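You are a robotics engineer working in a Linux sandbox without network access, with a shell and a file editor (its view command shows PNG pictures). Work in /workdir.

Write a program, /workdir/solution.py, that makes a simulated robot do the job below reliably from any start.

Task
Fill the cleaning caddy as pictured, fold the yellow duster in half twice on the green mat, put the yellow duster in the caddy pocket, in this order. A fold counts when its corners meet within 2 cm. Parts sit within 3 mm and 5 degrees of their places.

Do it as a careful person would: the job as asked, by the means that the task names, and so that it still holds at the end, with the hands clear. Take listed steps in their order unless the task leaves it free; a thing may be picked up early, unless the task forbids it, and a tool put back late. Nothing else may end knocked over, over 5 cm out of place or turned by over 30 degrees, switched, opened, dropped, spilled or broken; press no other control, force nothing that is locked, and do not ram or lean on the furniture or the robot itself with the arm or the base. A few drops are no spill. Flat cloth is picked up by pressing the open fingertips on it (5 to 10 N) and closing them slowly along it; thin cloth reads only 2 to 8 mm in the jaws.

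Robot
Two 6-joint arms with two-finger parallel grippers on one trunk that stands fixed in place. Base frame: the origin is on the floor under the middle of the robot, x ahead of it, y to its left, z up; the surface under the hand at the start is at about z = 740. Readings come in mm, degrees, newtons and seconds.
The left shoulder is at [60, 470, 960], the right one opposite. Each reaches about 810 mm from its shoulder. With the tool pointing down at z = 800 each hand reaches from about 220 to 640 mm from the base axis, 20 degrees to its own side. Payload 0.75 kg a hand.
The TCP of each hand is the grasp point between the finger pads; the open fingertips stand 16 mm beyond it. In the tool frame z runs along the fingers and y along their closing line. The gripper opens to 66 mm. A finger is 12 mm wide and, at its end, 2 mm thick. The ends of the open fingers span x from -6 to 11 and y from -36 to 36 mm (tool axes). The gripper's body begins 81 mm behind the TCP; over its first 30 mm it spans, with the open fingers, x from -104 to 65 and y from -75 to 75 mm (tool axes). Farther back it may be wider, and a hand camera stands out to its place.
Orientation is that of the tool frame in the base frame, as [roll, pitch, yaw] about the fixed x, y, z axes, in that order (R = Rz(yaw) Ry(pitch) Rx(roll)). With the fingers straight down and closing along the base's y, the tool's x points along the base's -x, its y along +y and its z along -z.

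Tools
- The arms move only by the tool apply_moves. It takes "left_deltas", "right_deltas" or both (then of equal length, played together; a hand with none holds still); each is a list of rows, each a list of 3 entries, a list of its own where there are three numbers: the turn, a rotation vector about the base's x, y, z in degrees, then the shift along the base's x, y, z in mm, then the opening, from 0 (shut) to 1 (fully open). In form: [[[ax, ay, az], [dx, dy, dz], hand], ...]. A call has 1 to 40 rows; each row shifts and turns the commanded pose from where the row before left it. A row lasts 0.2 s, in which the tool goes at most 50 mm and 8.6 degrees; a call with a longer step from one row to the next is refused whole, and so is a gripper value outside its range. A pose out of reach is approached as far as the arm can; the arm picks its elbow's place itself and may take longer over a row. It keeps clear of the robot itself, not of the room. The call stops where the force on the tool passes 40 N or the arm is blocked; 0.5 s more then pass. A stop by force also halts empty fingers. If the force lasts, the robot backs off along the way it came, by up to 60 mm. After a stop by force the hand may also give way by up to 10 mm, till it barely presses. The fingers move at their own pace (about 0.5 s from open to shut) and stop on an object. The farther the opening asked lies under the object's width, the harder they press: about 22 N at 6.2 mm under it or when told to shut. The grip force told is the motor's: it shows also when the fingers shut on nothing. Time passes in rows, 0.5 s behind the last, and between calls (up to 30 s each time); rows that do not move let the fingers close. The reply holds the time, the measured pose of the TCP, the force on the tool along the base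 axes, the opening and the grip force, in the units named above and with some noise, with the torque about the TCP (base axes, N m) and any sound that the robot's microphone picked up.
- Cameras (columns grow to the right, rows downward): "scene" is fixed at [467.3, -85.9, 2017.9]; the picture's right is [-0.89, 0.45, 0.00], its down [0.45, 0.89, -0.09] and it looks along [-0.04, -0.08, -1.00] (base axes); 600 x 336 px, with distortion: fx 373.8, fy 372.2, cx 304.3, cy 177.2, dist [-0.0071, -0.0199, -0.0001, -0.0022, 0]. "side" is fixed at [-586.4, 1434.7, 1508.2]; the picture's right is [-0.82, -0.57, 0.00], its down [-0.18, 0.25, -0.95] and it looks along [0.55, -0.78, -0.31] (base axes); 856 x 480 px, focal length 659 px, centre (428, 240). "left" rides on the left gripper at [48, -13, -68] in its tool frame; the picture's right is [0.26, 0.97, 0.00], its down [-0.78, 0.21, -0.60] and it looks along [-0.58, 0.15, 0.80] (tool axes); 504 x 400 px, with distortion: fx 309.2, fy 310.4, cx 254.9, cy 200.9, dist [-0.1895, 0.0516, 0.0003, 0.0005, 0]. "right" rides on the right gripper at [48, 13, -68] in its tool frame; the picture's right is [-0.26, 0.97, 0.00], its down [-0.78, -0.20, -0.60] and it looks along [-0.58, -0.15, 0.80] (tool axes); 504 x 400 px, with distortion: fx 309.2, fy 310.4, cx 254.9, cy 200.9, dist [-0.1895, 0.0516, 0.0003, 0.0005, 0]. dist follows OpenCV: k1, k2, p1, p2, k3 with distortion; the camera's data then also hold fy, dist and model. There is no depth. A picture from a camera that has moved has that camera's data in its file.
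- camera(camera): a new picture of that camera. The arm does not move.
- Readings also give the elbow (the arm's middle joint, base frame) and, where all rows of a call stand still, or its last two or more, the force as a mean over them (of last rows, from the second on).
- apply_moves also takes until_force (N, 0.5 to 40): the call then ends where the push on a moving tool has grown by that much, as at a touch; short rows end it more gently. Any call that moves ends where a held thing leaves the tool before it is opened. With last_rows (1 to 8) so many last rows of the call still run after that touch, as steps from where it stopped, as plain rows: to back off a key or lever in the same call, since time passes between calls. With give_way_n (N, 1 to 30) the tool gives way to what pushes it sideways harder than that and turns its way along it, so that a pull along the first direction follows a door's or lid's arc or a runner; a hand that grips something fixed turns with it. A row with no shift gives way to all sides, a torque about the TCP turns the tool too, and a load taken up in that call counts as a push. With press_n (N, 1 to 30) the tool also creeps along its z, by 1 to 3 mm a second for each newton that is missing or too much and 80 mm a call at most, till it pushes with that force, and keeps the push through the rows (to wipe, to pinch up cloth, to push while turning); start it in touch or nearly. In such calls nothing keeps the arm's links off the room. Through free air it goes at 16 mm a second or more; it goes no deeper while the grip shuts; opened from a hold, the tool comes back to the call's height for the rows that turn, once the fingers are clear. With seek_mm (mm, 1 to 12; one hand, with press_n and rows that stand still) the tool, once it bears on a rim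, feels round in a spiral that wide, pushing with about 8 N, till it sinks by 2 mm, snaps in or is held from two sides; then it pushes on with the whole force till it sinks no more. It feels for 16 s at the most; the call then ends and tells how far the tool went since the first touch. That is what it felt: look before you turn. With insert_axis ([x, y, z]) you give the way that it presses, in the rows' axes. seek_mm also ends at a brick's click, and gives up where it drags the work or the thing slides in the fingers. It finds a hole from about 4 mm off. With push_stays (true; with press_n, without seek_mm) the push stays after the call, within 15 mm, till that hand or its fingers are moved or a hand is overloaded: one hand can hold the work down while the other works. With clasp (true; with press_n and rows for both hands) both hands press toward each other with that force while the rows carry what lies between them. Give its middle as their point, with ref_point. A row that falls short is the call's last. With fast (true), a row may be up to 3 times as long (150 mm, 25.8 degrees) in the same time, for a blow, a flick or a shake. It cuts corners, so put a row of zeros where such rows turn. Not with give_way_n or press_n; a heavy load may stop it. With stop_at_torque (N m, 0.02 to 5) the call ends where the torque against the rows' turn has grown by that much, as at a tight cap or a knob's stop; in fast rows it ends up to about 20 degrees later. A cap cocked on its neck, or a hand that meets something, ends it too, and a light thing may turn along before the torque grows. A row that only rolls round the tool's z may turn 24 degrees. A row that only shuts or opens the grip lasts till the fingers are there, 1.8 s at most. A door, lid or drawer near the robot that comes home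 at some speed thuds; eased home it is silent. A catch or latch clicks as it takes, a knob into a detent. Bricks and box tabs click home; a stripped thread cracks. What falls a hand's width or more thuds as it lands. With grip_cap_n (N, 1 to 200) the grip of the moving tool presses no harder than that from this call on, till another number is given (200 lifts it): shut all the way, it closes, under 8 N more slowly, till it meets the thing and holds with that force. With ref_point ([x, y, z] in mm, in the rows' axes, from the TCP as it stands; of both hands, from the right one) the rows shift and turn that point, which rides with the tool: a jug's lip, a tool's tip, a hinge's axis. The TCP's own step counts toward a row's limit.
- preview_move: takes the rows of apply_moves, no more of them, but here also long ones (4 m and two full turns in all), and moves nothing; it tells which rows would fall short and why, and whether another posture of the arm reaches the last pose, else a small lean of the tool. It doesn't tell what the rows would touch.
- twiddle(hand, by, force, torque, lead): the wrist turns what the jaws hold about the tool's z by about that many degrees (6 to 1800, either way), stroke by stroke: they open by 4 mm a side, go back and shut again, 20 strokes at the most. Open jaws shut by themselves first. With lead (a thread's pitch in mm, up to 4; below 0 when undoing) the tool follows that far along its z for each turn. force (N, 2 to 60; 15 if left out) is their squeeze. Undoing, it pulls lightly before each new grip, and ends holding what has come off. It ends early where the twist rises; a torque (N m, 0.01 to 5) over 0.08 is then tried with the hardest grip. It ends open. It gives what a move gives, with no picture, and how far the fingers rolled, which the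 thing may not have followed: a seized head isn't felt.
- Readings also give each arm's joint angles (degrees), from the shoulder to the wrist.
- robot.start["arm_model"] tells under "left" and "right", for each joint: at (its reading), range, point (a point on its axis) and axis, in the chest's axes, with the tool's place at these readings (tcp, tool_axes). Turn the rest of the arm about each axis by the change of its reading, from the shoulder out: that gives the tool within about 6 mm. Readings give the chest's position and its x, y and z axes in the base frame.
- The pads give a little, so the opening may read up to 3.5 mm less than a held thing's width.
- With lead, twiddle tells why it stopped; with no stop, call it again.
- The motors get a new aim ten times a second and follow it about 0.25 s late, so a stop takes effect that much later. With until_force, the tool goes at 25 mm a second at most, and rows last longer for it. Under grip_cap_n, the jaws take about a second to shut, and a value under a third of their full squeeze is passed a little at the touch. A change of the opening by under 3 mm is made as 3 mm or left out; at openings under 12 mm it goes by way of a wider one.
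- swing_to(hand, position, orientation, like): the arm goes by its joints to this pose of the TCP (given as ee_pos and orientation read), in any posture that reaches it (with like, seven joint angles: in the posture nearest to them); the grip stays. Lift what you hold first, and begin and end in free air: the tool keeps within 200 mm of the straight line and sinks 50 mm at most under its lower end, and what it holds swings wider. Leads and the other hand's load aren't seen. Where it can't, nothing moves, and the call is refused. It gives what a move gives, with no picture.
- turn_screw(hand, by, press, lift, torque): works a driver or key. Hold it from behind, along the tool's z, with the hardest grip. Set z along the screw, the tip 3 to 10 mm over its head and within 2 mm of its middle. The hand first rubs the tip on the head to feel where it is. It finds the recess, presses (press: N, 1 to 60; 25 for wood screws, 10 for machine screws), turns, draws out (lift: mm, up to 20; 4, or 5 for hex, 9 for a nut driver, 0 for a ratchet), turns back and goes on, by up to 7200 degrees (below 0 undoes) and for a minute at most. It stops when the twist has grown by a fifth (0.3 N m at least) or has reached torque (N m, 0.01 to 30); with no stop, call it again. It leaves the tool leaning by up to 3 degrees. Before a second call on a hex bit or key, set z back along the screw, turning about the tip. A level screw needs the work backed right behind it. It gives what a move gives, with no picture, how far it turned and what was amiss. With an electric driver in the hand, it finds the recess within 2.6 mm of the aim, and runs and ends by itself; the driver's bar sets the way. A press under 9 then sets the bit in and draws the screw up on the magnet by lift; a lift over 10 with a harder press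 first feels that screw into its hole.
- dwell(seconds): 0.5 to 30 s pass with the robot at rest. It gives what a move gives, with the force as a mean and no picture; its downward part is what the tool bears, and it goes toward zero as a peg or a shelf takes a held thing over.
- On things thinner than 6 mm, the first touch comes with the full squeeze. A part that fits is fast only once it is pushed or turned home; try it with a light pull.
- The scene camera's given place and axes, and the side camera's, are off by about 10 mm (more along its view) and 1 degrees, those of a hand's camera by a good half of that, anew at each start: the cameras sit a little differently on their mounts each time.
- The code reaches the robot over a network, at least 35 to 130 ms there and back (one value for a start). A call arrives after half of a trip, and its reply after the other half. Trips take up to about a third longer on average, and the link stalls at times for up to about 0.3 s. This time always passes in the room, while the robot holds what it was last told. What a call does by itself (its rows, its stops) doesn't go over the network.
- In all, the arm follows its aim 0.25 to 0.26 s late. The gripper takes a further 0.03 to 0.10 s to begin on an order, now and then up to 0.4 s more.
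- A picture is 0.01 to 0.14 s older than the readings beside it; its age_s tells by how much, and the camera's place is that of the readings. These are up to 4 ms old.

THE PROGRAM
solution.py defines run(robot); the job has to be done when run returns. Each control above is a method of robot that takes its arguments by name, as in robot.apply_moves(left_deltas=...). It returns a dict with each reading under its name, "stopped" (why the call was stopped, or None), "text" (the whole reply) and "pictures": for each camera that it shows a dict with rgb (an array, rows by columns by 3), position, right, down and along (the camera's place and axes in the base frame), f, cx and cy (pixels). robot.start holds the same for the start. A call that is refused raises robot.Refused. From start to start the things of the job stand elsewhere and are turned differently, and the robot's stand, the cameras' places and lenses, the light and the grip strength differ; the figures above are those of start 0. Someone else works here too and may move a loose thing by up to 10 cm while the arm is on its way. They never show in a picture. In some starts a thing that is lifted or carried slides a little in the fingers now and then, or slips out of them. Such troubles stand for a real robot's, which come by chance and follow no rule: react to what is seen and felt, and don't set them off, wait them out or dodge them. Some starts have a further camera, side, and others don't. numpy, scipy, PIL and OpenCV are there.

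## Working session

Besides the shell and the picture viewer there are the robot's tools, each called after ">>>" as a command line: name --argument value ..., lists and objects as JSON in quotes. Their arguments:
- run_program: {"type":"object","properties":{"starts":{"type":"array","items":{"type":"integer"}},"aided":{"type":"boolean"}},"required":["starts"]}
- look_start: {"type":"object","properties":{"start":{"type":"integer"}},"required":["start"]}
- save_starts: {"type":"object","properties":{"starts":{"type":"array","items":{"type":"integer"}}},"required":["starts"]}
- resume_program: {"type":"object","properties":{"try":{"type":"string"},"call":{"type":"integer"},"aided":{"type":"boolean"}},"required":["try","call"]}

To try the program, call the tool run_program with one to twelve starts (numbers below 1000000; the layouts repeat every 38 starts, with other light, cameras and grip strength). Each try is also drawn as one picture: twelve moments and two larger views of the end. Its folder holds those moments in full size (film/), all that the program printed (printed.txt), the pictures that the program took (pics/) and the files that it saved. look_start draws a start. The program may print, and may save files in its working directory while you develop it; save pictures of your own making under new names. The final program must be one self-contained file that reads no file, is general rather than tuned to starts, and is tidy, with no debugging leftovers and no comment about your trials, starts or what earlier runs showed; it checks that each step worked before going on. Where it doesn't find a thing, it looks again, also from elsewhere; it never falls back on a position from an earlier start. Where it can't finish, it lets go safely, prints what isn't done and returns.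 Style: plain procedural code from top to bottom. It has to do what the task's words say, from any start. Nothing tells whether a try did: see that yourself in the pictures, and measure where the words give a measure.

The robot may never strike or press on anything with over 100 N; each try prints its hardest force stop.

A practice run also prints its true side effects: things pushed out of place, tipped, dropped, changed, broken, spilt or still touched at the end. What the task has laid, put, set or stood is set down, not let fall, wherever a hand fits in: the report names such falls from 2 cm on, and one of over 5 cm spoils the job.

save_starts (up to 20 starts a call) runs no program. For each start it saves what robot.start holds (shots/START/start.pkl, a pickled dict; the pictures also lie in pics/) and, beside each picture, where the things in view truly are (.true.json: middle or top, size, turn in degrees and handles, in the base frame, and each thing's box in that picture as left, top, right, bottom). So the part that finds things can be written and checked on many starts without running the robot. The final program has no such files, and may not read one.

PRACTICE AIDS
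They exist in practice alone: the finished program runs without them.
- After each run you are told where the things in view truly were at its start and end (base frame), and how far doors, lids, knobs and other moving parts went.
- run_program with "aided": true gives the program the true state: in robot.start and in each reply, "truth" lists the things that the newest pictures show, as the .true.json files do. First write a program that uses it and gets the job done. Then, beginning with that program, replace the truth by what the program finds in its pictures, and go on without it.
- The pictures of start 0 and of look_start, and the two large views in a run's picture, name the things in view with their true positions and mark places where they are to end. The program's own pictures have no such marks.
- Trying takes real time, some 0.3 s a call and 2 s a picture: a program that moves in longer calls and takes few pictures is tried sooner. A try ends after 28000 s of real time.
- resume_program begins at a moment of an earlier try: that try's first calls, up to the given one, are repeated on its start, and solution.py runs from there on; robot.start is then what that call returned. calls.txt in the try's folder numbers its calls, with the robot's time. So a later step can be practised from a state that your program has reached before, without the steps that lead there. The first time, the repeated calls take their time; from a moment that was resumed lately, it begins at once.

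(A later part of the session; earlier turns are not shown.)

```bash
cd /workdir; wc -l src/*.py; cat src/p9_cloth.py
```

```text
   350 src/p1_base.py
   131 src/p2_calib.py
   138 src/p3_room.py
   269 src/p4_parts.py
    81 src/p5_caddy.py
   123 src/p6_plan.py
   184 src/p7_find.py
   364 src/p8_handle.py
   319 src/p9_cloth.py
   140 src/x_log.py
  2099 total


# ---------------------------------------------------------------- handling the duster

JOINT_GIVE = np.array([.45, .28, .2, .2, .1, .2])  # degrees for each N m
PRESS, PINCH_GAP = 6.5, 41.
DUSTER_HALF = 141.
CORNER_BITE, HANGING = 46., 154.  # how far from its open corner the folded duster is held, and how far it then hangs down


def cloth_in_view(bot):
    """A level grid of points over the table, and at which of them the scene camera sees the duster's yellow."""
    grid, view = ground((150, -750), (900, 400), 1., MAT_TOP + 3), look(bot, 'scene')
    rgb = sample(view['rgb'], project(view, grid))
    red, blue = ratios(rgb)
    yellow = (red > .97) & (blue < .47) & (rgb[..., 0] > 60)
    yellow &= rgb[..., 0] - rgb[..., 2] > .42 * np.percentile(np.r_[rgb[yellow, 0], 0], 70)
    mask = cv2.morphologyEx(np.uint8(yellow), cv2.MORPH_OPEN, np.ones((3, 3)))
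    return grid, cv2.morphologyEx(mask, cv2.MORPH_CLOSE, np.ones((15, 15)))


def corners_of(outline):
    """The near left, near right, far right and far left corners of an outline."""
    angle = wrap(cv2.minAreaRect(np.float32(outline[:, :2]))[2], 90)
    reaches = [outline @ rot_z(angle + diagonal)[:, 0] for diagonal in (135, 225, 315, 45)]
    return np.array([outline[reach > reach.max() - 1.5].mean(0) for reach in reaches])


def see_duster(bot):
    """Note the duster's outline, corners and size, and the directions away from the robot and to the left along its edges."""
    park(bot, HANDS, obstacles(bot))
    grid, mask = cloth_in_view(bot)
    contour = max(cv2.findContours(mask, cv2.RETR_EXTERNAL, cv2.CHAIN_APPROX_NONE)[0], key=cv2.contourArea, default=[])
    if len(contour) < 200:
        raise Trouble('the duster cannot be found')
    outline = grid[contour[:, 0, 1], contour[:, 0, 0]]
    corners = corners_of(outline)
    left = unit(corners[0] - corners[1] + corners[3] - corners[2])
    bot['duster'] = {'mask': mask, 'outline': outline, 'corners': corners, 'left': left, 'away': np.cross(left, UP),
                     'sides': norm(corners - np.roll(corners, 1, 0)), 'area': cv2.contourArea(contour)}
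    say('seen', bot['duster']['sides'].round().astype(int), '%.3f' % (bot['duster']['area'] / 282 ** 2))  # DEV
    return bot['duster']


def fingertip(R):
    """The middle between the fingertips' lowest points, in the tool frame."""
    return np.multiply.outer(2.5 + 6 * np.clip(-4 * R[..., 2, 0], -1, 1), [1, 0, 0]) + [0, 0, 16]


def tip_of(bot, hand):
    p, R = pose(bot, hand)
    return p + R @ fingertip(R)


def pose_at(station):
    """The tool's pose at a station: the fingertips' point, the heading along which they close, the lean that way, tilt and roll."""
    towards, lean, tilt, roll = station.T[3:]
    R = rot_z(towards) @ rot_y(lean) @ tool_frame(-90, tilt, roll)
    return station[..., :3] - np.einsum('...ij,...j', R, fingertip(R)), R


def courses(hand, ways):
    """Costs and stations, cheapest first, of taking a hand through these (point, heading, lean, leeway) with one tilt and roll."""
    holds = np.array([(tilt, roll) for roll in (0, 180) for tilt in range(-54, 55, 3)])
    total, stations, rolls = np.abs(holds[:, 0]) / 10, [], []
    for point, towards, lean, leeway in ways:
        changes = np.arange(-leeway, leeway + 1, 5)
        options = np.array([[(*point, towards, lean + change, *hold) for change in changes] for hold in holds])
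        q = inverse(hand, *pose_at(options.reshape(-1, 7))).reshape(len(holds), -1, 6)
        room = np.minimum(q - JOINT_LOW, JOINT_HIGH - q).min(-1)
        costs = np.abs(changes) / 15 + 20 / np.maximum(room, 1) + (q[..., 5] / 120) ** 2 + (q[..., 3] / 70) ** 2
        costs[room < 3] = np.inf
        best = np.arange(len(holds)), costs.argmin(1)
        total += costs[best] / len(ways)
        stations.append(options[best])
        rolls.append(q[best][:, 5])
    total[np.abs(np.diff(rolls, axis=0)).max(0) > 150] = np.inf
    return [(total[i], np.array(stations)[:, i]) for i in np.argsort(total) if total[i] < np.inf]


def room_between(left, right):
    """How far apart the two hands stay at their stations."""
    left, right = ([p + np.concatenate([finger_points(40), BODY[hand]]) @ R.T for p, R in zip(*pose_at(stations))]
                   for hand, stations in zip(HANDS, (left, right)))
    return min(cKDTree(a).query(b)[0].min() for a, b in zip(left, right))


def plan_stations(bot, ways, gap):
    """The cost of taking one or both hands along their ways, clear of things and of each other, and the stations for it."""
    solids, options = obstacles(bot), {hand: courses(hand, ways[hand]) for hand in ways}

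    @cache
    def tightness(hand, i):
        poses = enumerate(zip(*pose_at(options[hand][i][1])))
        free = min(clearance(hand, p + 12 * UP, R, 15 if k else gap, solids) for k, (p, R) in poses)
        return 10 / free if free > 3 else np.inf

    best = (np.inf, None)
    for choice in sorted(product(*(range(len(found)) for found in options.values())),
                         key=lambda choice: sum(options[hand][i][0] for hand, i in zip(ways, choice))):
        total = sum(options[hand][i][0] for hand, i in zip(ways, choice))
        if total >= best[0]:
            break
        plan = {hand: options[hand][i][1] for hand, i in zip(ways, choice)}
        total += sum(tightness(hand, i) for hand, i in zip(ways, choice))
        if len(plan) == 2 and total < best[0]:
            room = room_between(plan['left'], plan['right'])
            total += max(0, 60 - room) / 15 if room > 25 else np.inf
        if total < best[0]:
            best = (total, plan)
    return best


def lead(bot, plan, part=slice(None), pace=8.):
    """Lead one or both hands, in step, along a rounded line through a part of their stations."""
    stations = np.stack([plan[hand][part] for hand in plan], 1)
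    for _ in range(3):
        cuts = np.stack([.75 * stations[:-1] + .25 * stations[1:], .25 * stations[:-1] + .75 * stations[1:]], 1)
        stations = np.concatenate([stations[:1], *cuts, stations[-1:]])
    lengths = np.r_[0, np.cumsum(norm(np.diff(stations[..., :4], axis=0)).max(1))]
    along = np.r_[steps(int(lengths[-1] / pace) + 1), 1, 1] * lengths[-1]
    follow(bot, {hand: inverse(hand, *pose_at(np.array([np.interp(along, lengths, column) for column in stations[:, i].T]).T))
                 for i, hand in enumerate(plan)})


def pressing_aim(bot, hand, p, R, force):
    """The command with which a hand at this pose bears straight down with a force."""
    q = reading_for(hand, p, R, bot[hand]['errors'])
    heights = [compose(forward(hand, q + step), (fingertip(R), R))[0][2] for step in np.vstack([np.eye(6), np.zeros(6)]) / 100]
    torques = force * np.degrees(heights[6] - np.array(heights[:6])) / 10
    leads = friction_leads(q)
    return q + np.where(np.arange(6) == 1, leads[1], leads.mean(0)) + JOINT_GIVE * torques


def pinch(bot, plan, gap, drift=np.zeros(7)):
    """Press the open fingertips on the cloth at their first stations and close them, while these change by a drift."""
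    tools = {hand: pose_at(plan[hand][0]) for hand in plan}
    for hand, (p, R) in tools.items():
        travel(bot, hand, raised(hand, p, R, p[2] + 40), obstacles(bot), gap=gap)
    follow(bot, {hand: line(hand, pose(bot, hand), (p + 5 * UP, R), 8) for hand, (p, R) in tools.items()})
    for hand, (p, R) in tools.items():
        settle(bot, hand, p + 5 * UP, R, 1.5)
    stray = np.sum(cloth_in_view(bot)[1] > cv2.dilate(bot['duster']['mask'], np.ones((13, 13))))
    say('stray', stray)  # DEV
    if stray > 500:
        raise Trouble('the duster is not where it was')
    openings = np.r_[[gap] * 6, np.linspace(gap, 14, 8)[1:], [0] * 4]
    forces = PRESS * np.r_[0, .3, .6, [1] * 12, .4, 0]
    for _ in range(4):
        aims = {hand: [pressing_aim(bot, hand, *pose_at(plan[hand][0] + drift * (1 - opening / gap)), force)
                       for opening, force in zip(openings, forces)] for hand in plan}
        try:
            play(bot, aims, {hand: openings / FULL_OPENING for hand in plan})
            break
        except Trouble as trouble:
            say('pinch stopped', trouble)  # DEV
            if 'left the tool' not in str(trouble):
                raise
        openings = np.minimum(openings, min(bot[hand]['gap'] for hand in plan))
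    say('gaps', *[bot[h]['gap'] for h in plan])  # DEV
    for hand in plan:
        plan[hand][0] += drift


def check_pinch(bot, hand, layers):
    """A pleat of each layer adds to the opening."""
    if not .2 + 1.1 * layers < bot[hand]['gap'] < 12:
        raise Trouble(f'the {hand} hand has not got hold of the duster')


def draping(end, towards, lean):
    """The ways of a hand that trails hanging cloth along a heading and lays it down, till it is over a point."""
    return [(end - rot_z(towards)[:, 0] * back + up * UP, towards, 15 + (lean - 15) * share, 30)
            for back, up, share in ((196, 142, 0), (176, 120, 0), (112, 104, 0), (52, 60, .6), (12, 14, 1), (0, 11, 1))]


def release(bot, hands, away):
    follow(bot, {hand: [joints(bot, hand)] * 2 for hand in hands}, {hand: [.25, .4] for hand in hands})
    poses = {hand: pose(bot, hand) for hand in hands}
    follow(bot, {hand: line(hand, (p, R), raised(hand, p + 15 * away, R, p[2] + 70), 8) for hand, (p, R) in poses.items()})


def edge_point(outline, near, inward, inset):
    """The point so far inside an outline, on the line through a point near its edge."""
    beside = outline[np.abs((outline - near) @ np.cross(UP, inward)) < 6]
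    return near + inward * (np.min((beside - near) @ inward) + inset)


def halve(bot, points, layers, across, crease, towards):
    """Pinch the duster at two points, lift it till it hangs doubled, and lay it down with its crease at a place."""
    middle = (points['left'] + points['right']) / 2
    ways = {hand: [(p, across, 0, 0), (p + 125 * UP, across, 0, 30)]
            + draping(crease + rot_z(towards - across) @ at_height(p - middle, 0), towards, 25) for hand, p in points.items()}
    cost, plan = plan_stations(bot, ways, PINCH_GAP)
    if not plan:
        raise Trouble('the duster lies out of the reach of both hands')
    say('plan %.1f' % cost, *[plan[h][-1, 4:] for h in HANDS])  # DEV
    pinch(bot, plan, PINCH_GAP)
    for hand in HANDS:
        check_pinch(bot, hand, layers[hand])
    lead(bot, plan, slice(3), 9)
    lead(bot, plan, slice(2, None), 7)
    release(bot, HANDS, rot_z(towards)[:, 0])


def fold_once(bot, duster):
    """Fold the duster so that its far half, whose edge bulges, lies underneath and shows as a lip."""
    middle, (x, y, _) = at_height(duster['corners'].mean(0), CLOTH_TOP), bot['mat']
    points = {hand: middle - SENSE[hand] * duster['left'] * (DUSTER_HALF - 9) for hand in HANDS}
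    crease = np.array([max(435, x - 25), np.clip(-80, y - 45, y + 35), MAT_TOP])
    halve(bot, points, {'left': 1, 'right': 1}, heading(duster['away']), crease, -15)


def fold_again(bot, duster):
    """Fold the doubled duster: one hand pinches both layers at the lip, the other one the top layer near the crease."""
    lip, (x, y, _) = edge_point(duster['outline'], duster['corners'][:2].mean(0), duster['away'], 5), bot['mat']
    points = {'left': at_height(lip, MAT_TOP + 2), 'right': at_height(edge_point(duster['outline'], lip, -duster['away'], 30), MAT_TOP + 4)}
    crease = np.array([max(410, x - 25), np.clip(-100, y - 65, y + 110), MAT_TOP])
    halve(bot, points, {'left': 2, 'right': 1}, heading(duster['left']), crease, 20)


def over_parts(bot, point):
    """A point, raised till the folded duster that hangs from it is clear of the parts."""
    tops = [p + R[:, 2] * height_of(PARTS[name]) for name, (p, R) in bot['parts'].items()]
    return at_height(point, max([point[2]] + [top[2] + HANGING + 25 - norm((top - point)[:2]) for top in tops]))


def plan_pocketing(bot, held, outward, gap):
    """Stations for pinching the folded duster's open corner, carrying it hanging and laying it along a diagonal of the pocket."""
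    pocket, across, best = bot['caddy'][0] + bot['caddy'][1] @ POCKET, heading(outward), (np.inf, None)
    lifted = held - outward * 90 + (HANGING + 20) * UP
    lifting = [(held + outward * gap / 2, across, CFG['lean'], 0), (held - outward * 25 + 70 * UP, across, 0, 30), (lifted, across, 0, 30)]
    for askew in (0, -12, 12):
        for diagonal, side in product((45, 135, 225, 315), (1,)):
            towards = heading(bot['caddy'][1][:, 0]) + diagonal + askew
            swing, along = wrap(towards + 90 * (1 - side) - across), rot_z(towards)[:, 0]
            laying = [(pocket + along * ahead + up * UP, across + swing, side * lean, 35) for ahead, up, lean in
                      ((-102, 209, 0), (-100, 174, 0), (-93, 142, 10), (-40, 120, 15), (23, 65, .8 * CFG['end']), (50 - CFG['h'] / 3, 7 + CFG['h'], CFG['end']), (60 - CFG['h'] / 3, CFG['h'], CFG['end']))]
            carrying = [(over_parts(bot, lifted + (laying[0][0] - lifted) * share), across + swing * share, 0, 35)
                        for share in (.2, .4, .6, .8)]
            cost, plan = plan_stations(bot, {'right': lifting + carrying + laying}, gap)
            best = min(best, (cost + abs(swing) / 90 + 2 * (side < 0), plan), key=lambda option: option[0])
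        if best[1]:
            return best[1]
    raise Trouble('the pocket is out of reach')


def lay_back(bot, plan, outward):
    """Undo the first lift of the folded duster's corner."""
    lead(bot, {'right': plan['right'][1::-1] + np.r_[6 * UP, 0, 0, 0, 0]})
    drop_corner(bot, outward)


def drop_corner(bot, outward):
    """Open the right hand so that its outer finger leaves the pleated corner room to unfold."""
    p, R = pose(bot, 'right')
    aside = p + outward * CFG['shift'] + CFG['rise'] * UP
    follow(bot, {'right': [inverse('right', p + (aside - p) * share, R) for share in (.6, 1, 1)]}, {'right': [CFG['open'] / FULL_OPENING]})
    move(bot, 'right', *raised('right', aside, R, aside[2] + 70), 8)


def put_in_pocket(bot, duster):
    """Carry the folded duster by all four corners, so that they stay together."""
    outward = unit(duster['left'] - duster['away'])
    reach = duster['outline'] @ outward
    apex = duster['outline'][reach > reach.max() - 12].mean(0) + CFG['lat'] * np.cross(UP, outward)
    held, gap = at_height(apex + outward * (reach.max() - apex @ outward - CFG['bite']), MAT_TOP + 3), CFG['bite'] + 10
    plan = plan_pocketing(bot, held, outward, gap)
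    say('plan3', plan['right'][-1, 3:].round())  # DEV
    pinch(bot, plan, gap, np.r_[-outward * gap / 2, 0, CFG['drift'], 0, 0])
    check_pinch(bot, 'right', 2)
    lead(bot, plan, slice(2))
    view = look(bot, 'right')
    under = at_height(held, MAT_TOP) + ground((-25, -12), (1, 13), 4., 0) @ rot_z(heading(outward)).T
    left_behind = is_duster(sample(view['rgb'], project(view, under))).mean()
    say('under %.2f' % left_behind, (true_corners(bot)[:, 2] - 742).round())  # DEV
    if left_behind > .5:
        lay_back(bot, plan, outward)
        raise Trouble("the duster's lowest layer was not caught")
    lead(bot, plan, slice(1, 8), 10)
    lead(bot, plan, slice(7, None), 7)
    drop_corner(bot, unit(at_height(plan['right'][-1] - plan['right'][-2], 0)))
    bot['laid'] = plan['right'][-1], unit(at_height(plan['right'][-1] - plan['right'][-2], 0))  # DEV


def is_in_pocket(bot, duster):
    p, R = bot['caddy']
    return np.abs((duster['outline'] - p) @ R - POCKET)[:, :2].max() < POCKET_HALF + 6


def free_hands(bot):
    """After a mishap: lower what the hands hold of the duster, let go and lift them."""
    low = [hand for hand in HANDS if norm(pose(bot, hand)[0] - parking_pose(hand)[0]) > 50]
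    if low:
        release(bot, low, np.zeros(3))


def tidy_duster(bot):
    """Fold the duster and put it away, each time going by how large it looks; tells whether that worked."""
    mishap = False
    for _ in range(CFG.get('tries', 9)):
        try:
            if mishap:
                free_hands(bot)
            duster, mishap = see_duster(bot), False
            say('R', corner_report(bot))  # DEV
            layers = 4 * DUSTER_HALF ** 2 / duster['area']
            if layers > 2.7 and is_in_pocket(bot, duster):
                return True
            TAG[0] = 'yellow duster %d' % (1 if layers < 1.4 else 2 if layers < 2.7 else 3)  # DEV
            (fold_once if layers < 1.4 else fold_again if layers < 2.7 else put_in_pocket)(bot, duster)
        except Trouble as trouble:
            print(f'{trouble}; trying again')
            say('TROUBLE', trouble)  # DEV
            mishap = True
    return False


CFG = {'bite': 46, 'lean': 6, 'drift': 0, 'h': 9, 'end': 25, 'shift': 25, 'rise': 8, 'open': 50, 'lat': -5}
```

View /workdir/v/a.png

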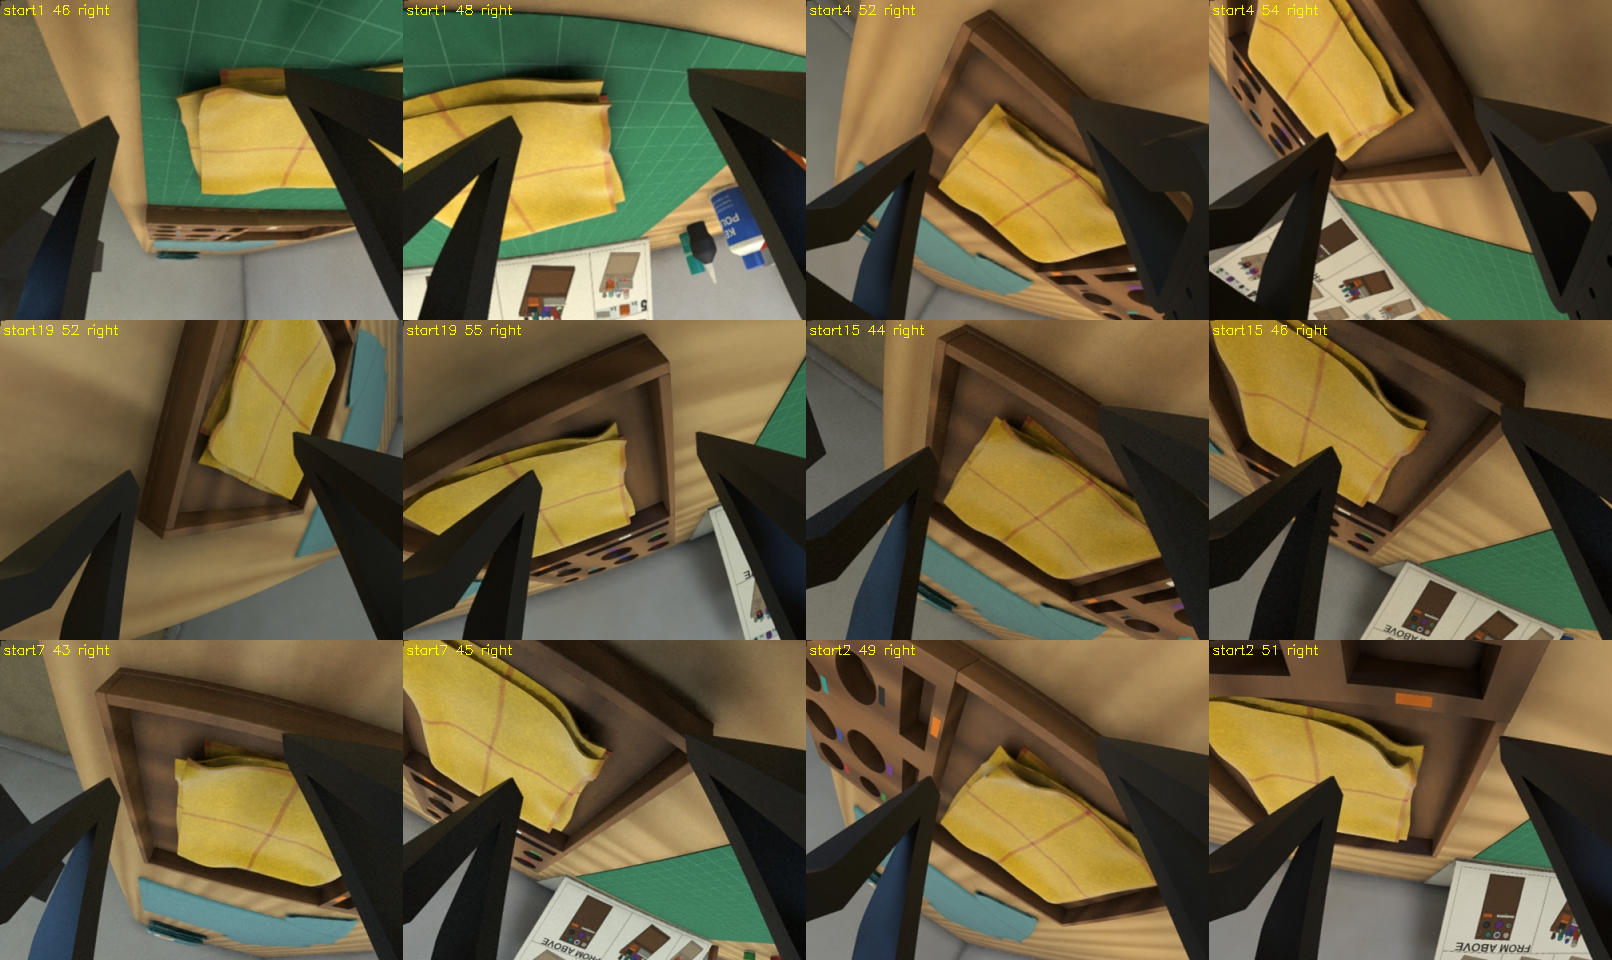

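```bash
cd /workdir; cat src/p1_base.py src/p2_calib.py
```

```text
"""Fill the cleaning caddy, fold the duster twice and lay it in the caddy's pocket.

Lengths are in mm and angles in degrees. A pose is a position and a rotation matrix in the base frame.
"""
from functools import cache
from itertools import product

import cv2
import numpy as np
from scipy.spatial import cKDTree
from scipy.spatial.transform import Rotation

# ---------------------------------------------------------------- the robot

HANDS = ('left', 'right')
SHOULDER = {'left': np.array([60., 470., 960.]), 'right': np.array([60., -470., 960.])}
SENSE = {'left': -1, 'right': 1}
UPPER_ARM, FOREARM, WRIST_TO_TCP = np.array([59.55, 0., 300.]), 300., 199.7
JOINT_LOW = np.array([-150., -45., 22., -100., 6., -168.])
JOINT_HIGH = np.array([150., 71.5, 165., 100., 120., 168.])
CAMERA_AT = {'left': np.array([47.3, -12.6, -67.]), 'right': np.array([47.5, 12.6, -68.6])}
CAMERA_TURN = {'left': [-31.155, -23.985, 72.43], 'right': [-25.677, -33.36, 100.8]}
FULL_OPENING = 66.
# The likely size of an arm's errors: its joints (6), its camera's place and turn (3 + 3), its foot's place and lean (3 + 2).
ERROR_SPREAD = np.array([1., .4, .4, 2.5, 1.5, 2.5, 4, 4, 4, .35, .35, .1, 3.5, 3.5, 1.2, .3, .3])
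UP = np.array([0., 0., 1.])
TABLE = 740.


class Trouble(Exception):
    """A step did not work."""


# ---------------------------------------------------------------- geometry

def rot_z(angle):
    c, s = np.cos(np.radians(angle)), np.sin(np.radians(angle))
    return np.array([[c, s, 0 * c], [-s, c, 0 * c], [0 * c, 0 * c, 0 * c + 1]]).T


def rot_y(angle):
    c, s = np.cos(np.radians(angle)), np.sin(np.radians(angle))
    return np.array([[c, 0 * c, -s], [0 * c, 0 * c + 1, 0 * c], [s, 0 * c, c]]).T


def turn(vector):
    return Rotation.from_rotvec(vector, degrees=True).as_matrix()


def turn_of(R):
    return Rotation.from_matrix(R).as_rotvec(degrees=True)


def norm(v):
    return np.sqrt(np.einsum('...i,...i', v, v))


def unit(v):
    return v / np.maximum(norm(v), 1e-9)[..., None]


def heading(v):
    return np.degrees(np.arctan2(v[1], v[0]))


def wrap(angle, period=360.):
    return (angle + period / 2) % period - period / 2


def at_height(p, z):
    return np.array([p[0], p[1], z])


def compose(outer, inner):
    return outer[0] + outer[1] @ inner[0], outer[1] @ inner[1]


def invert(frame):
    return -frame[0] @ frame[1], frame[1].T


def refine(misfit, x, prior, spread, tolerance, noise):
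    """One Gauss-Newton step on x; misfits well beyond the tolerance count for little."""
    now = misfit(x)
    slopes = np.array([(misfit(x + step) - now) * 1e3 for step in np.diag(spread) / 1e3]).reshape(len(x), -1)
    weighted = slopes / (1 + (now / tolerance) ** 2) / noise ** 2
    return x - spread * np.linalg.solve(weighted @ slopes.T + np.eye(len(x)), weighted @ now + (x - prior) / spread)


def tool_frame(towards, tilt=0., roll=0.):
    """Fingers down, leaning by tilt to point towards a heading; with no roll they close across that heading."""
    return rot_z(towards) @ rot_y(180 - tilt) @ rot_z(roll)


def forward(hand, q):
    """The tool's pose at these joint angles."""
    s = SENSE[hand]
    R = rot_z(s * q[0]) @ rot_y(q[1])
    p = SHOULDER[hand] + R @ UPPER_ARM
    R = R @ rot_y(q[2])
    p = p + R[:, 2] * FOREARM
    R = R @ rot_z(s * q[3]) @ rot_y(q[4]) @ rot_z(s * q[5])
    return p + R[:, 2] * WRIST_TO_TCP, R


def inverse(hand, p, R):
    """The joint angles, elbow up, for a pose or a list of poses; the arm is stretched towards a pose out of reach."""
    s = SENSE[hand]
    x, y, z = (p - R[..., 2] * WRIST_TO_TCP - SHOULDER[hand]).T
    upper, crank = norm(UPPER_ARM), np.arctan2(UPPER_ARM[0], UPPER_ARM[2])
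    bend = np.arccos(np.clip((x * x + y * y + z * z - upper ** 2 - FOREARM ** 2) / (2 * upper * FOREARM), -1, 1))
    lean = np.arctan2(np.hypot(x, y), z) - np.arctan2(FOREARM * np.sin(bend), upper + FOREARM * np.cos(bend))
    M = (np.swapaxes(R, -1, -2) @ rot_z(heading((x, y))) @ rot_y(np.degrees(lean + bend))).T
    return np.degrees([s * np.arctan2(y, x), lean - crank, bend + crank, s * np.arctan2(M[1, 2], M[0, 2]),
                       np.arccos(np.clip(M[2, 2], -1, 1)), s * np.arctan2(M[2, 1], -M[2, 0])]).T


def joint_room(hand, p, R):
    """By how many degrees the joints stay inside their comfortable range at this pose; below 0 if they don't."""
    q = inverse(hand, p, R)
    return np.minimum(q - JOINT_LOW, JOINT_HIGH - q).min(-1)


# ---------------------------------------------------------------- moving

def note_readings(bot, reply):
    for hand in HANDS:
        R = Rotation.from_euler('xyz', reply[hand + '_orientation'], degrees=True).as_matrix()
        bot[hand].update(read=inverse(hand, np.array(reply[hand + '_ee_pos']), R), gap=reply[hand + '_opening'],
                         squeeze=reply[hand + '_grip_force'], force=np.array(reply[hand + '_wrist_force']))
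    bot['stopped'] = reply['stopped']


def wake(robot):
    """The program's picture of the robot: for each arm its readings, its last command and its calibration."""
    bot = {'robot': robot, 'gains': {}}
    for hand in HANDS:
        bot[hand] = {'errors': 0 * ERROR_SPREAD, 'grip': 1., 'holds': None, 'load': (), 'width': 0.}
    note_readings(bot, robot.start)
    for hand in HANDS:
        anchor(bot, hand)
    return bot


def friction_leads(q):
    """How far each joint's command leads its reading while it turns backward and forward; the shoulder's load adds to it."""
    upper, fore, tool = np.sin(np.radians([q[1] + 11, q[1] + q[2], q[1] + q[2] + q[4]]))
    return np.array([[-.14, -.35 - 1.35 * upper - .7 * fore - .15 * tool, -.8, -.1, -.2, -.15],
                     [.14, -.05 - .35 * upper - .1 * tool, -.1, .1, .22, .15]])


def anchor(bot, hand):
    """Rows only shift the command, so set it outright, to where the hand is now."""
    arm = bot[hand]
    arm['aim'] = arm['read'] + friction_leads(arm['read']).mean(0)
    p, R = forward(hand, arm['aim'])
    angles = Rotation.from_matrix(R).as_euler('xyz', degrees=True)
    try:
        note_readings(bot, bot['robot'].swing_to(hand=hand, position=p.tolist(), orientation=angles.tolist(),
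                                                 like=np.insert(arm['read'], 2, 0).tolist()))
    except bot['robot'].Refused:
        arm['aim'] = arm['read']


def true_pose(hand, read, errors):
    p, R = forward(hand, read + errors[:6])
    lean = turn([*errors[15:], 0])
    return SHOULDER[hand] + errors[12:15] + lean @ (p - SHOULDER[hand]), lean @ R


def reading_for(hand, p, R, errors):
    lean = turn([*errors[15:], 0])
    return inverse(hand, SHOULDER[hand] + (p - SHOULDER[hand] - errors[12:15]) @ lean, lean.T @ R) - errors[:6]


def pose(bot, hand):
    return true_pose(hand, bot[hand]['read'], bot[hand]['errors'])


def joints(bot, hand):
    """The joint angles that would put a faultless arm's tool where this one's is."""
    return inverse(hand, *pose(bot, hand))


def steps(count):
    """Fractions of a way that start and end gently."""
    t = np.arange(1, count + 1) / count
    return t - .6 * np.sin(2 * np.pi * t) / (2 * np.pi)


def line(hand, start, end, pace=25.):
    """Joint angles, one set a row, along the straight way between two poses."""
    (p, R), (p_end, R_end) = start, end
    spin = turn_of(R_end @ R.T)
    count = int(max(1, np.ceil(max(norm(p_end - p) / pace, norm(spin) / 5))))
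    return [inverse(hand, p + (p_end - p) * t, turn(spin * t) @ R) for t in steps(count)]


def arc(hand, q, q_end, pace=28.):
    """Joint angles, one set a row, turning all joints evenly."""
    poses = [forward(hand, q + (q_end - q) * t) for t in np.linspace(0, 1, 7)]
    length = sum(norm(b[0] - a[0]) for a, b in zip(poses, poses[1:]))
    angle = sum(norm(turn_of(b[1] @ a[1].T)) for a, b in zip(poses, poses[1:]))
    return [q + (q_end - q) * t for t in steps(int(max(1, np.ceil(max(length / pace, angle / 12)))))]


def aims_for(hand, arm, path):
    """The commands that make the soft, sticking joints follow a path."""
    at, aim, aims = arm['read'].copy(), arm['aim'].copy(), []
    for q in path:
        wanted = reading_for(hand, *forward(hand, q), arm['errors'])
        moves, leads = np.abs(wanted - at) > .04, friction_leads(wanted)
        aim[moves] = (wanted + np.where(wanted > at, leads[1], leads[0]))[moves]
        at[moves] = wanted[moves]
        aims.append(aim.copy())
    return aims


def row_between(hand, q, q_next, grip):
    (p, R), (p_next, R_next) = forward(hand, q), forward(hand, q_next)
    return [turn_of(R_next @ R.T).tolist(), (p_next - p).tolist(), float(grip)]


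def astray(arm):
    """Whether an arm's joints are farther from their command than friction and a touch explain."""
    lead, leads = arm['aim'] - arm['read'], friction_leads(arm['read'])
    return np.max(np.maximum(lead - leads[1], leads[0] - lead) / [1, 1, 1, 2, 2, 2]) > 3


def play(bot, aims, grips=None):
    """Send lists of commanded joint angles, and of openings, to one or both arms."""
    count = max(len(a) for a in aims.values())
    rows, last = {hand: [] for hand in aims}, {hand: bot[hand]['aim'] for hand in aims}
    for i in range(count):
        goal = {hand: aims[hand][min(i, len(aims[hand]) - 1)] for hand in aims}
        whole = [row_between(hand, last[hand], goal[hand], 0) for hand in aims]
        parts = int(max(1, np.ceil(max(max(norm(spin) / 8, norm(shift) / 46) for spin, shift, _ in whole))))
        for hand in aims:
            if grips and hand in grips:
                bot[hand]['grip'] = grips[hand][min(i, len(grips[hand]) - 1)]
            between = np.linspace(last[hand], goal[hand], parts + 1)
            rows[hand] += [row_between(hand, a, b, bot[hand]['grip']) for a, b in zip(between, between[1:])]
        last = goal
    for hand in aims:
        bot[hand]['aim'] = last[hand]
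    for first in range(0, len(rows[hand]), 40):
        deltas = {hand + '_deltas': rows[hand][first:first + 40] for hand in aims}
        note_readings(bot, bot['robot'].apply_moves(**deltas))
        if bot['stopped']:
            break
    lost = [hand for hand in aims if bot['stopped'] or astray(bot[hand])]
    short = any(norm(forward(hand, last[hand])[0] - forward(hand, bot[hand]['read'])[0]) > 25 for hand in lost)
    reason = bot['stopped'] or short and 'an arm fell short of its goal'
    for hand in lost:
        say('   anchor', hand, bot[hand]['aim'] - bot[hand]['read'])  # DEV
        anchor(bot, hand)
    if reason:
        raise Trouble(reason)


def follow(bot, paths, grips=None):
    """Lead one or both arms along paths of joint angles."""
    play(bot, {hand: aims_for(hand, bot[hand], paths[hand]) for hand in paths}, grips)


def move(bot, hand, p, R, pace=25.):
    follow(bot, {hand: line(hand, pose(bot, hand), (p, R), pace)})


def settle(bot, hand, p, R, within, tries=3):
    """Nudge the joints until the tool is truly at this pose."""
    arm = bot[hand]
    for _ in range(tries):
        if norm(pose(bot, hand)[0] - p) < within:
            return
        off = reading_for(hand, p, R, arm['errors']) - arm['read']
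        lead, leads = arm['aim'] - arm['read'], friction_leads(arm['read'])
        lead = np.where(off > 0, np.maximum(lead, leads[1] - .1), np.minimum(lead, leads[0] + .1))
        play(bot, {hand: [np.where(np.abs(off) > [.05, .05, .08, .12, .12, .3], arm['read'] + off + lead, arm['aim'])]})


def set_grip(bot, hand, gap, rows=1):
    grips = np.linspace(bot[hand]['grip'], np.clip(gap / FULL_OPENING, 0, 1), rows + 1)[1:]
    play(bot, {hand: [bot[hand]['aim']] * rows}, {hand: grips})


# ---------------------------------------------------------------- seeing

def camera_pose(hand, read, errors):
    p, R = true_pose(hand, read, errors)
    return p + R @ (CAMERA_AT[hand] + errors[6:9]), R @ turn(errors[9:12]) @ turn(CAMERA_TURN[hand])


def place_camera(view, errors):
    p, R = true_pose(view['camera'], view['read'], errors)
    view['p'], view['R'] = camera_pose(view['camera'], view['read'], errors)
    view['mount'] = ((view['p'] - p) @ R, R.T @ view['R'])


def view_of(bot, camera, picture):
    axes = np.array([picture['right'], picture['down'], picture['along']], float).T
    rgb = cv2.GaussianBlur(picture['rgb'].astype(np.float32), (0, 0), .7) * bot['gains'].get(camera, 1)
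    view = {'camera': camera, 'rgb': rgb,
            'p': np.array(picture['position'], float), 'R': Rotation.from_matrix(axes).as_matrix(),
            'f': np.array([picture['f'], picture.get('fy', picture['f'])]),
            'c': np.array([picture['cx'], picture['cy']]), 'dist': np.array(picture.get('dist', np.zeros(5)), float)}
    if camera in HANDS:
        R = view['R'] @ turn(CAMERA_TURN[camera]).T
        view['read'] = inverse(camera, view['p'] - R @ CAMERA_AT[camera], R)
        view['gap'] = bot[camera]['gap']
        place_camera(view, bot[camera]['errors'])
    elif camera in bot:
        view['p'], view['R'] = bot[camera]
    return view


def look(bot, camera):
    return view_of(bot, camera, bot['robot'].camera(camera=camera)['pictures'][camera])


def project(view, points):
    """Pixels of points in the base frame; points far outside the view land far outside the picture."""
    local = (points - view['p']) @ view['R']
    x, y = (local[..., i] / np.maximum(local[..., 2], 1e-3) for i in (0, 1))
    r2 = np.minimum(x * x + y * y, 2.5)
    k1, k2, p1, p2, k3 = view['dist']
    gain = 1 + r2 * (k1 + r2 * (k2 + r2 * k3))
    bent = np.stack([x * gain + 2 * p1 * x * y + p2 * (r2 + 2 * x * x),
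                     y * gain + 2 * p2 * x * y + p1 * (r2 + 2 * y * y)], -1)
    return np.clip(bent * view['f'] + view['c'], -1e4, 1e4)


def rays(view, pixels):
    """Directions of pixels in the camera's axes."""
    K = np.array([[view['f'][0], 0, view['c'][0]], [0, view['f'][1], view['c'][1]], [0, 0, 1]])
    flat = cv2.undistortPointsIter(np.asarray(pixels, float).reshape(-1, 1, 2), K, view['dist'], None, None,
                                   (cv2.TERM_CRITERIA_COUNT, 20, 0))[:, 0]
    return np.c_[flat, np.ones(len(flat))]


def on_level(p, directions, z):
    return p + directions * ((z - p[2]) / np.minimum(directions[..., 2], -1e-3))[..., None]


def sample(image, pixels, outside=0.):
    """Values of an image at pixels of any shape."""
    flat = pixels.reshape(-1, 2).astype(np.float32)
    padded = np.concatenate([flat, np.zeros((-len(flat) % 1024, 2), np.float32)]).reshape(-1, 1024, 2)
    values = cv2.remap(image, padded, None, cv2.INTER_LINEAR, borderValue=(outside,) * 4)
    return values.reshape((-1,) + image.shape[2:])[:len(flat)].reshape(pixels.shape[:-1] + image.shape[2:])


# ---------------------------------------------------------------- the mat, and calibrating the arms on it

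MAT_HALF, MAT_TOP = np.array([180., 190.]), TABLE + 2
MAT_COLOUR = np.array([.59, 1., .70])


def ratios(rgb):
    return (rgb[..., 0] + 1) / (rgb[..., 1] + 1), (rgb[..., 2] + 1) / (rgb[..., 1] + 1)


def is_mat(rgb):
    red, blue = ratios(rgb)
    return (red > .35) & (red < .8) & (blue > .5) & (blue < .9) & (rgb[..., 1] > 35)


def is_duster(rgb):
    red, blue = ratios(rgb)
    return (red > 1.05) & (red < 1.6) & (blue < .42) & (rgb[..., 0] > 60)


def is_wood(rgb):
    red, blue = ratios(rgb)
    return (red > 1.1) & (red < 1.5) & (blue > .45) & (blue < .82) & (rgb[..., 0] > 60)


def ground(low, high, step, z):
    """A level grid of points."""
    x, y = np.meshgrid(np.arange(low[0], high[0], step), np.arange(low[1], high[1], step), indexing='ij')
    return np.stack([x, y, np.full_like(x, z, dtype=float)], -1)


def find_mat(views):
    """The mat's middle and turn (x, y, angle), to a centimetre or two, or None."""
    grid = ground((100, -600), (900, 500), 5., MAT_TOP)
    votes = np.zeros(grid.shape[:2], np.float32)
    for view in views:
        rgb = sample(view['rgb'], project(view, grid))
        votes += 1. * (is_mat(rgb) | is_duster(rgb)) - is_wood(rgb)
    votes = np.sign(votes)
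    around = ground((-300, -300), (301, 301), 5., 0)
    best = (0, None)
    for angle in range(-30, 31, 3):
        outside = np.max(np.abs(around @ rot_z(angle))[..., :2] - MAT_HALF, -1)
        kernel = (1. * (outside < 0) - ((outside > 0) & (outside < 35))).astype(np.float32)
        score = cv2.filter2D(votes, -1, kernel, borderType=cv2.BORDER_CONSTANT) / np.sum(outside < 0)
        if score.max() > max(best[0], .7):
            best = (score.max(), np.r_[grid[np.unravel_index(score.argmax(), score.shape)][:2], angle])
    return best[1]


def mat_outline(view):
    """Rays to where the mat meets the table in a picture, and rays to points just outside these."""
    rgb = view['rgb']
    green = rgb[..., 1] - rgb[..., 0]
    mask = cv2.morphologyEx(is_mat(rgb).astype(np.uint8), cv2.MORPH_OPEN, np.ones((3, 3)))
    contours = cv2.findContours(mask, cv2.RETR_LIST, cv2.CHAIN_APPROX_NONE)[0]
    pixels = np.concatenate([np.ones((1, 2))] + [c[::3, 0] for c in contours if len(c) > 60])
    smooth = cv2.GaussianBlur(green, (0, 0), 2)
    out = -unit(sample(np.dstack([cv2.Sobel(smooth, -1, 1, 0), cv2.Sobel(smooth, -1, 0, 1)]), pixels))
    across = np.arange(-4, 5.1, .5)
    colours = sample(rgb, pixels[:, None] + out[:, None] * across[:, None])
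    good = is_mat(colours[:, 1]) & is_mat(colours[:, 3]) & is_wood(colours[:, -1]) & is_wood(colours[:, -3])
    profile = colours[..., 1] - colours[..., 0]
    share = (profile - profile[:, -2:-1]) / np.maximum(profile[:, 1:2] - profile[:, -2:-1], 1)
    pixels = pixels + out * (across[0] - .25 + .5 * np.clip(share, 0, 1).sum(1))[:, None]
    return rays(view, pixels)[good], rays(view, pixels + out)[good]


def mat_misfit(p, R, outline, mat, sides=None):
    """How far, as an angle seen from a camera, the outline lies from the mat's sides; and which sides these are."""
    frame, middle = rot_z(mat[2]), np.r_[mat[:2], 0]
    normals = np.array([[1., 0], [0, 1], [-1, 0], [0, -1]])
    p, R = (p - middle) @ frame, frame.T @ R
    points = on_level(p, outline[0] @ R.T, MAT_TOP)
    if sides is None:
        outward = on_level(p, outline[1] @ R.T, MAT_TOP) - points
        beyond = points[:, :2] @ normals.T - np.tile(MAT_HALF, 2)
        sides = np.argmin(np.abs(beyond) + 300 * (unit(outward[:, :2]) @ normals.T < .3), 1)
    half = MAT_HALF[sides % 2]
    sees_flank = normals[sides] @ p[:2] > half
    points = on_level(p, outline[0] @ R.T, np.where(sees_flank, TABLE, MAT_TOP))
    return (np.sum(points[:, :2] * normals[sides], 1) - half) / norm(points - p), sides


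def calibrate(bot, views, mat):
    """Fit both arms' joint and camera errors, and the mat's place, to the mat's outline in the hands' pictures."""
    outlines = [mat_outline(view) for view in views]
    spread = np.r_[ERROR_SPREAD, ERROR_SPREAD, 50, 50, 5]
    prior = np.r_[0 * ERROR_SPREAD, 0 * ERROR_SPREAD, mat]
    x = np.r_[bot['left']['errors'], bot['right']['errors'], mat]

    def misfits(x, sides):
        found = []
        for view, outline, side in zip(views, outlines, sides):
            errors = x[:-3].reshape(2, -1)[HANDS.index(view['camera'])]
            found.append(mat_misfit(*camera_pose(view['camera'], view['read'], errors), outline, x[-3:], side))
        return np.concatenate([f[0] for f in found]) * 310, [f[1] for f in found]

    for tolerance in (20, 15, 10, 7, 5, 3, 2, 1.5, 1, 1, .7, .7, .7):
        sides = misfits(x, [None] * len(views))[1]
        x = refine(lambda x: misfits(x, sides)[0], x, prior, spread, tolerance, 1.)
    (bot['left']['errors'], bot['right']['errors']), bot['mat'] = x[:-3].reshape(2, -1), x[-3:]
    for view in views:
        place_camera(view, bot[view['camera']]['errors'])
    return np.abs(misfits(x, sides)[0])


def balance_colours(bot, views):
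    """Take each camera's colour cast off its pictures, these and all later ones, going by the mat's green."""
    for camera in {view['camera'] for view in views}:
        mine = [view for view in views if view['camera'] == camera]
        green = np.concatenate([view['rgb'][is_mat(view['rgb'])] for view in mine])
        gains = np.float32(MAT_COLOUR / np.median(green / green[:, 1:2], 0))
        bot['gains'][camera] = bot['gains'].get(camera, 1) * gains
        for view in mine:
            view['rgb'] *= gains


def align_scene_camera(bot, view):
    """Correct the scene camera's given pose so that it sees the mat where the hands found it."""
    outline, x, spread = mat_outline(view), np.zeros(6), np.array([10., 10, 15, 1, 1, 1])

    def misfits(x, sides=None):
        return mat_misfit(view['p'] + x[:3], turn(x[3:]) @ view['R'], outline, bot['mat'], sides)

    for tolerance in (20, 10, 5, 3, 2, 1, .7, .5, .5):
        sides = misfits(x)[1]
        x = refine(lambda x: misfits(x, sides)[0] * view['f'][0], x, np.zeros(6), spread, tolerance, .7)
    bot['scene'] = view['p'], view['R'] = view['p'] + x[:3], turn(x[3:]) @ view['R']
```

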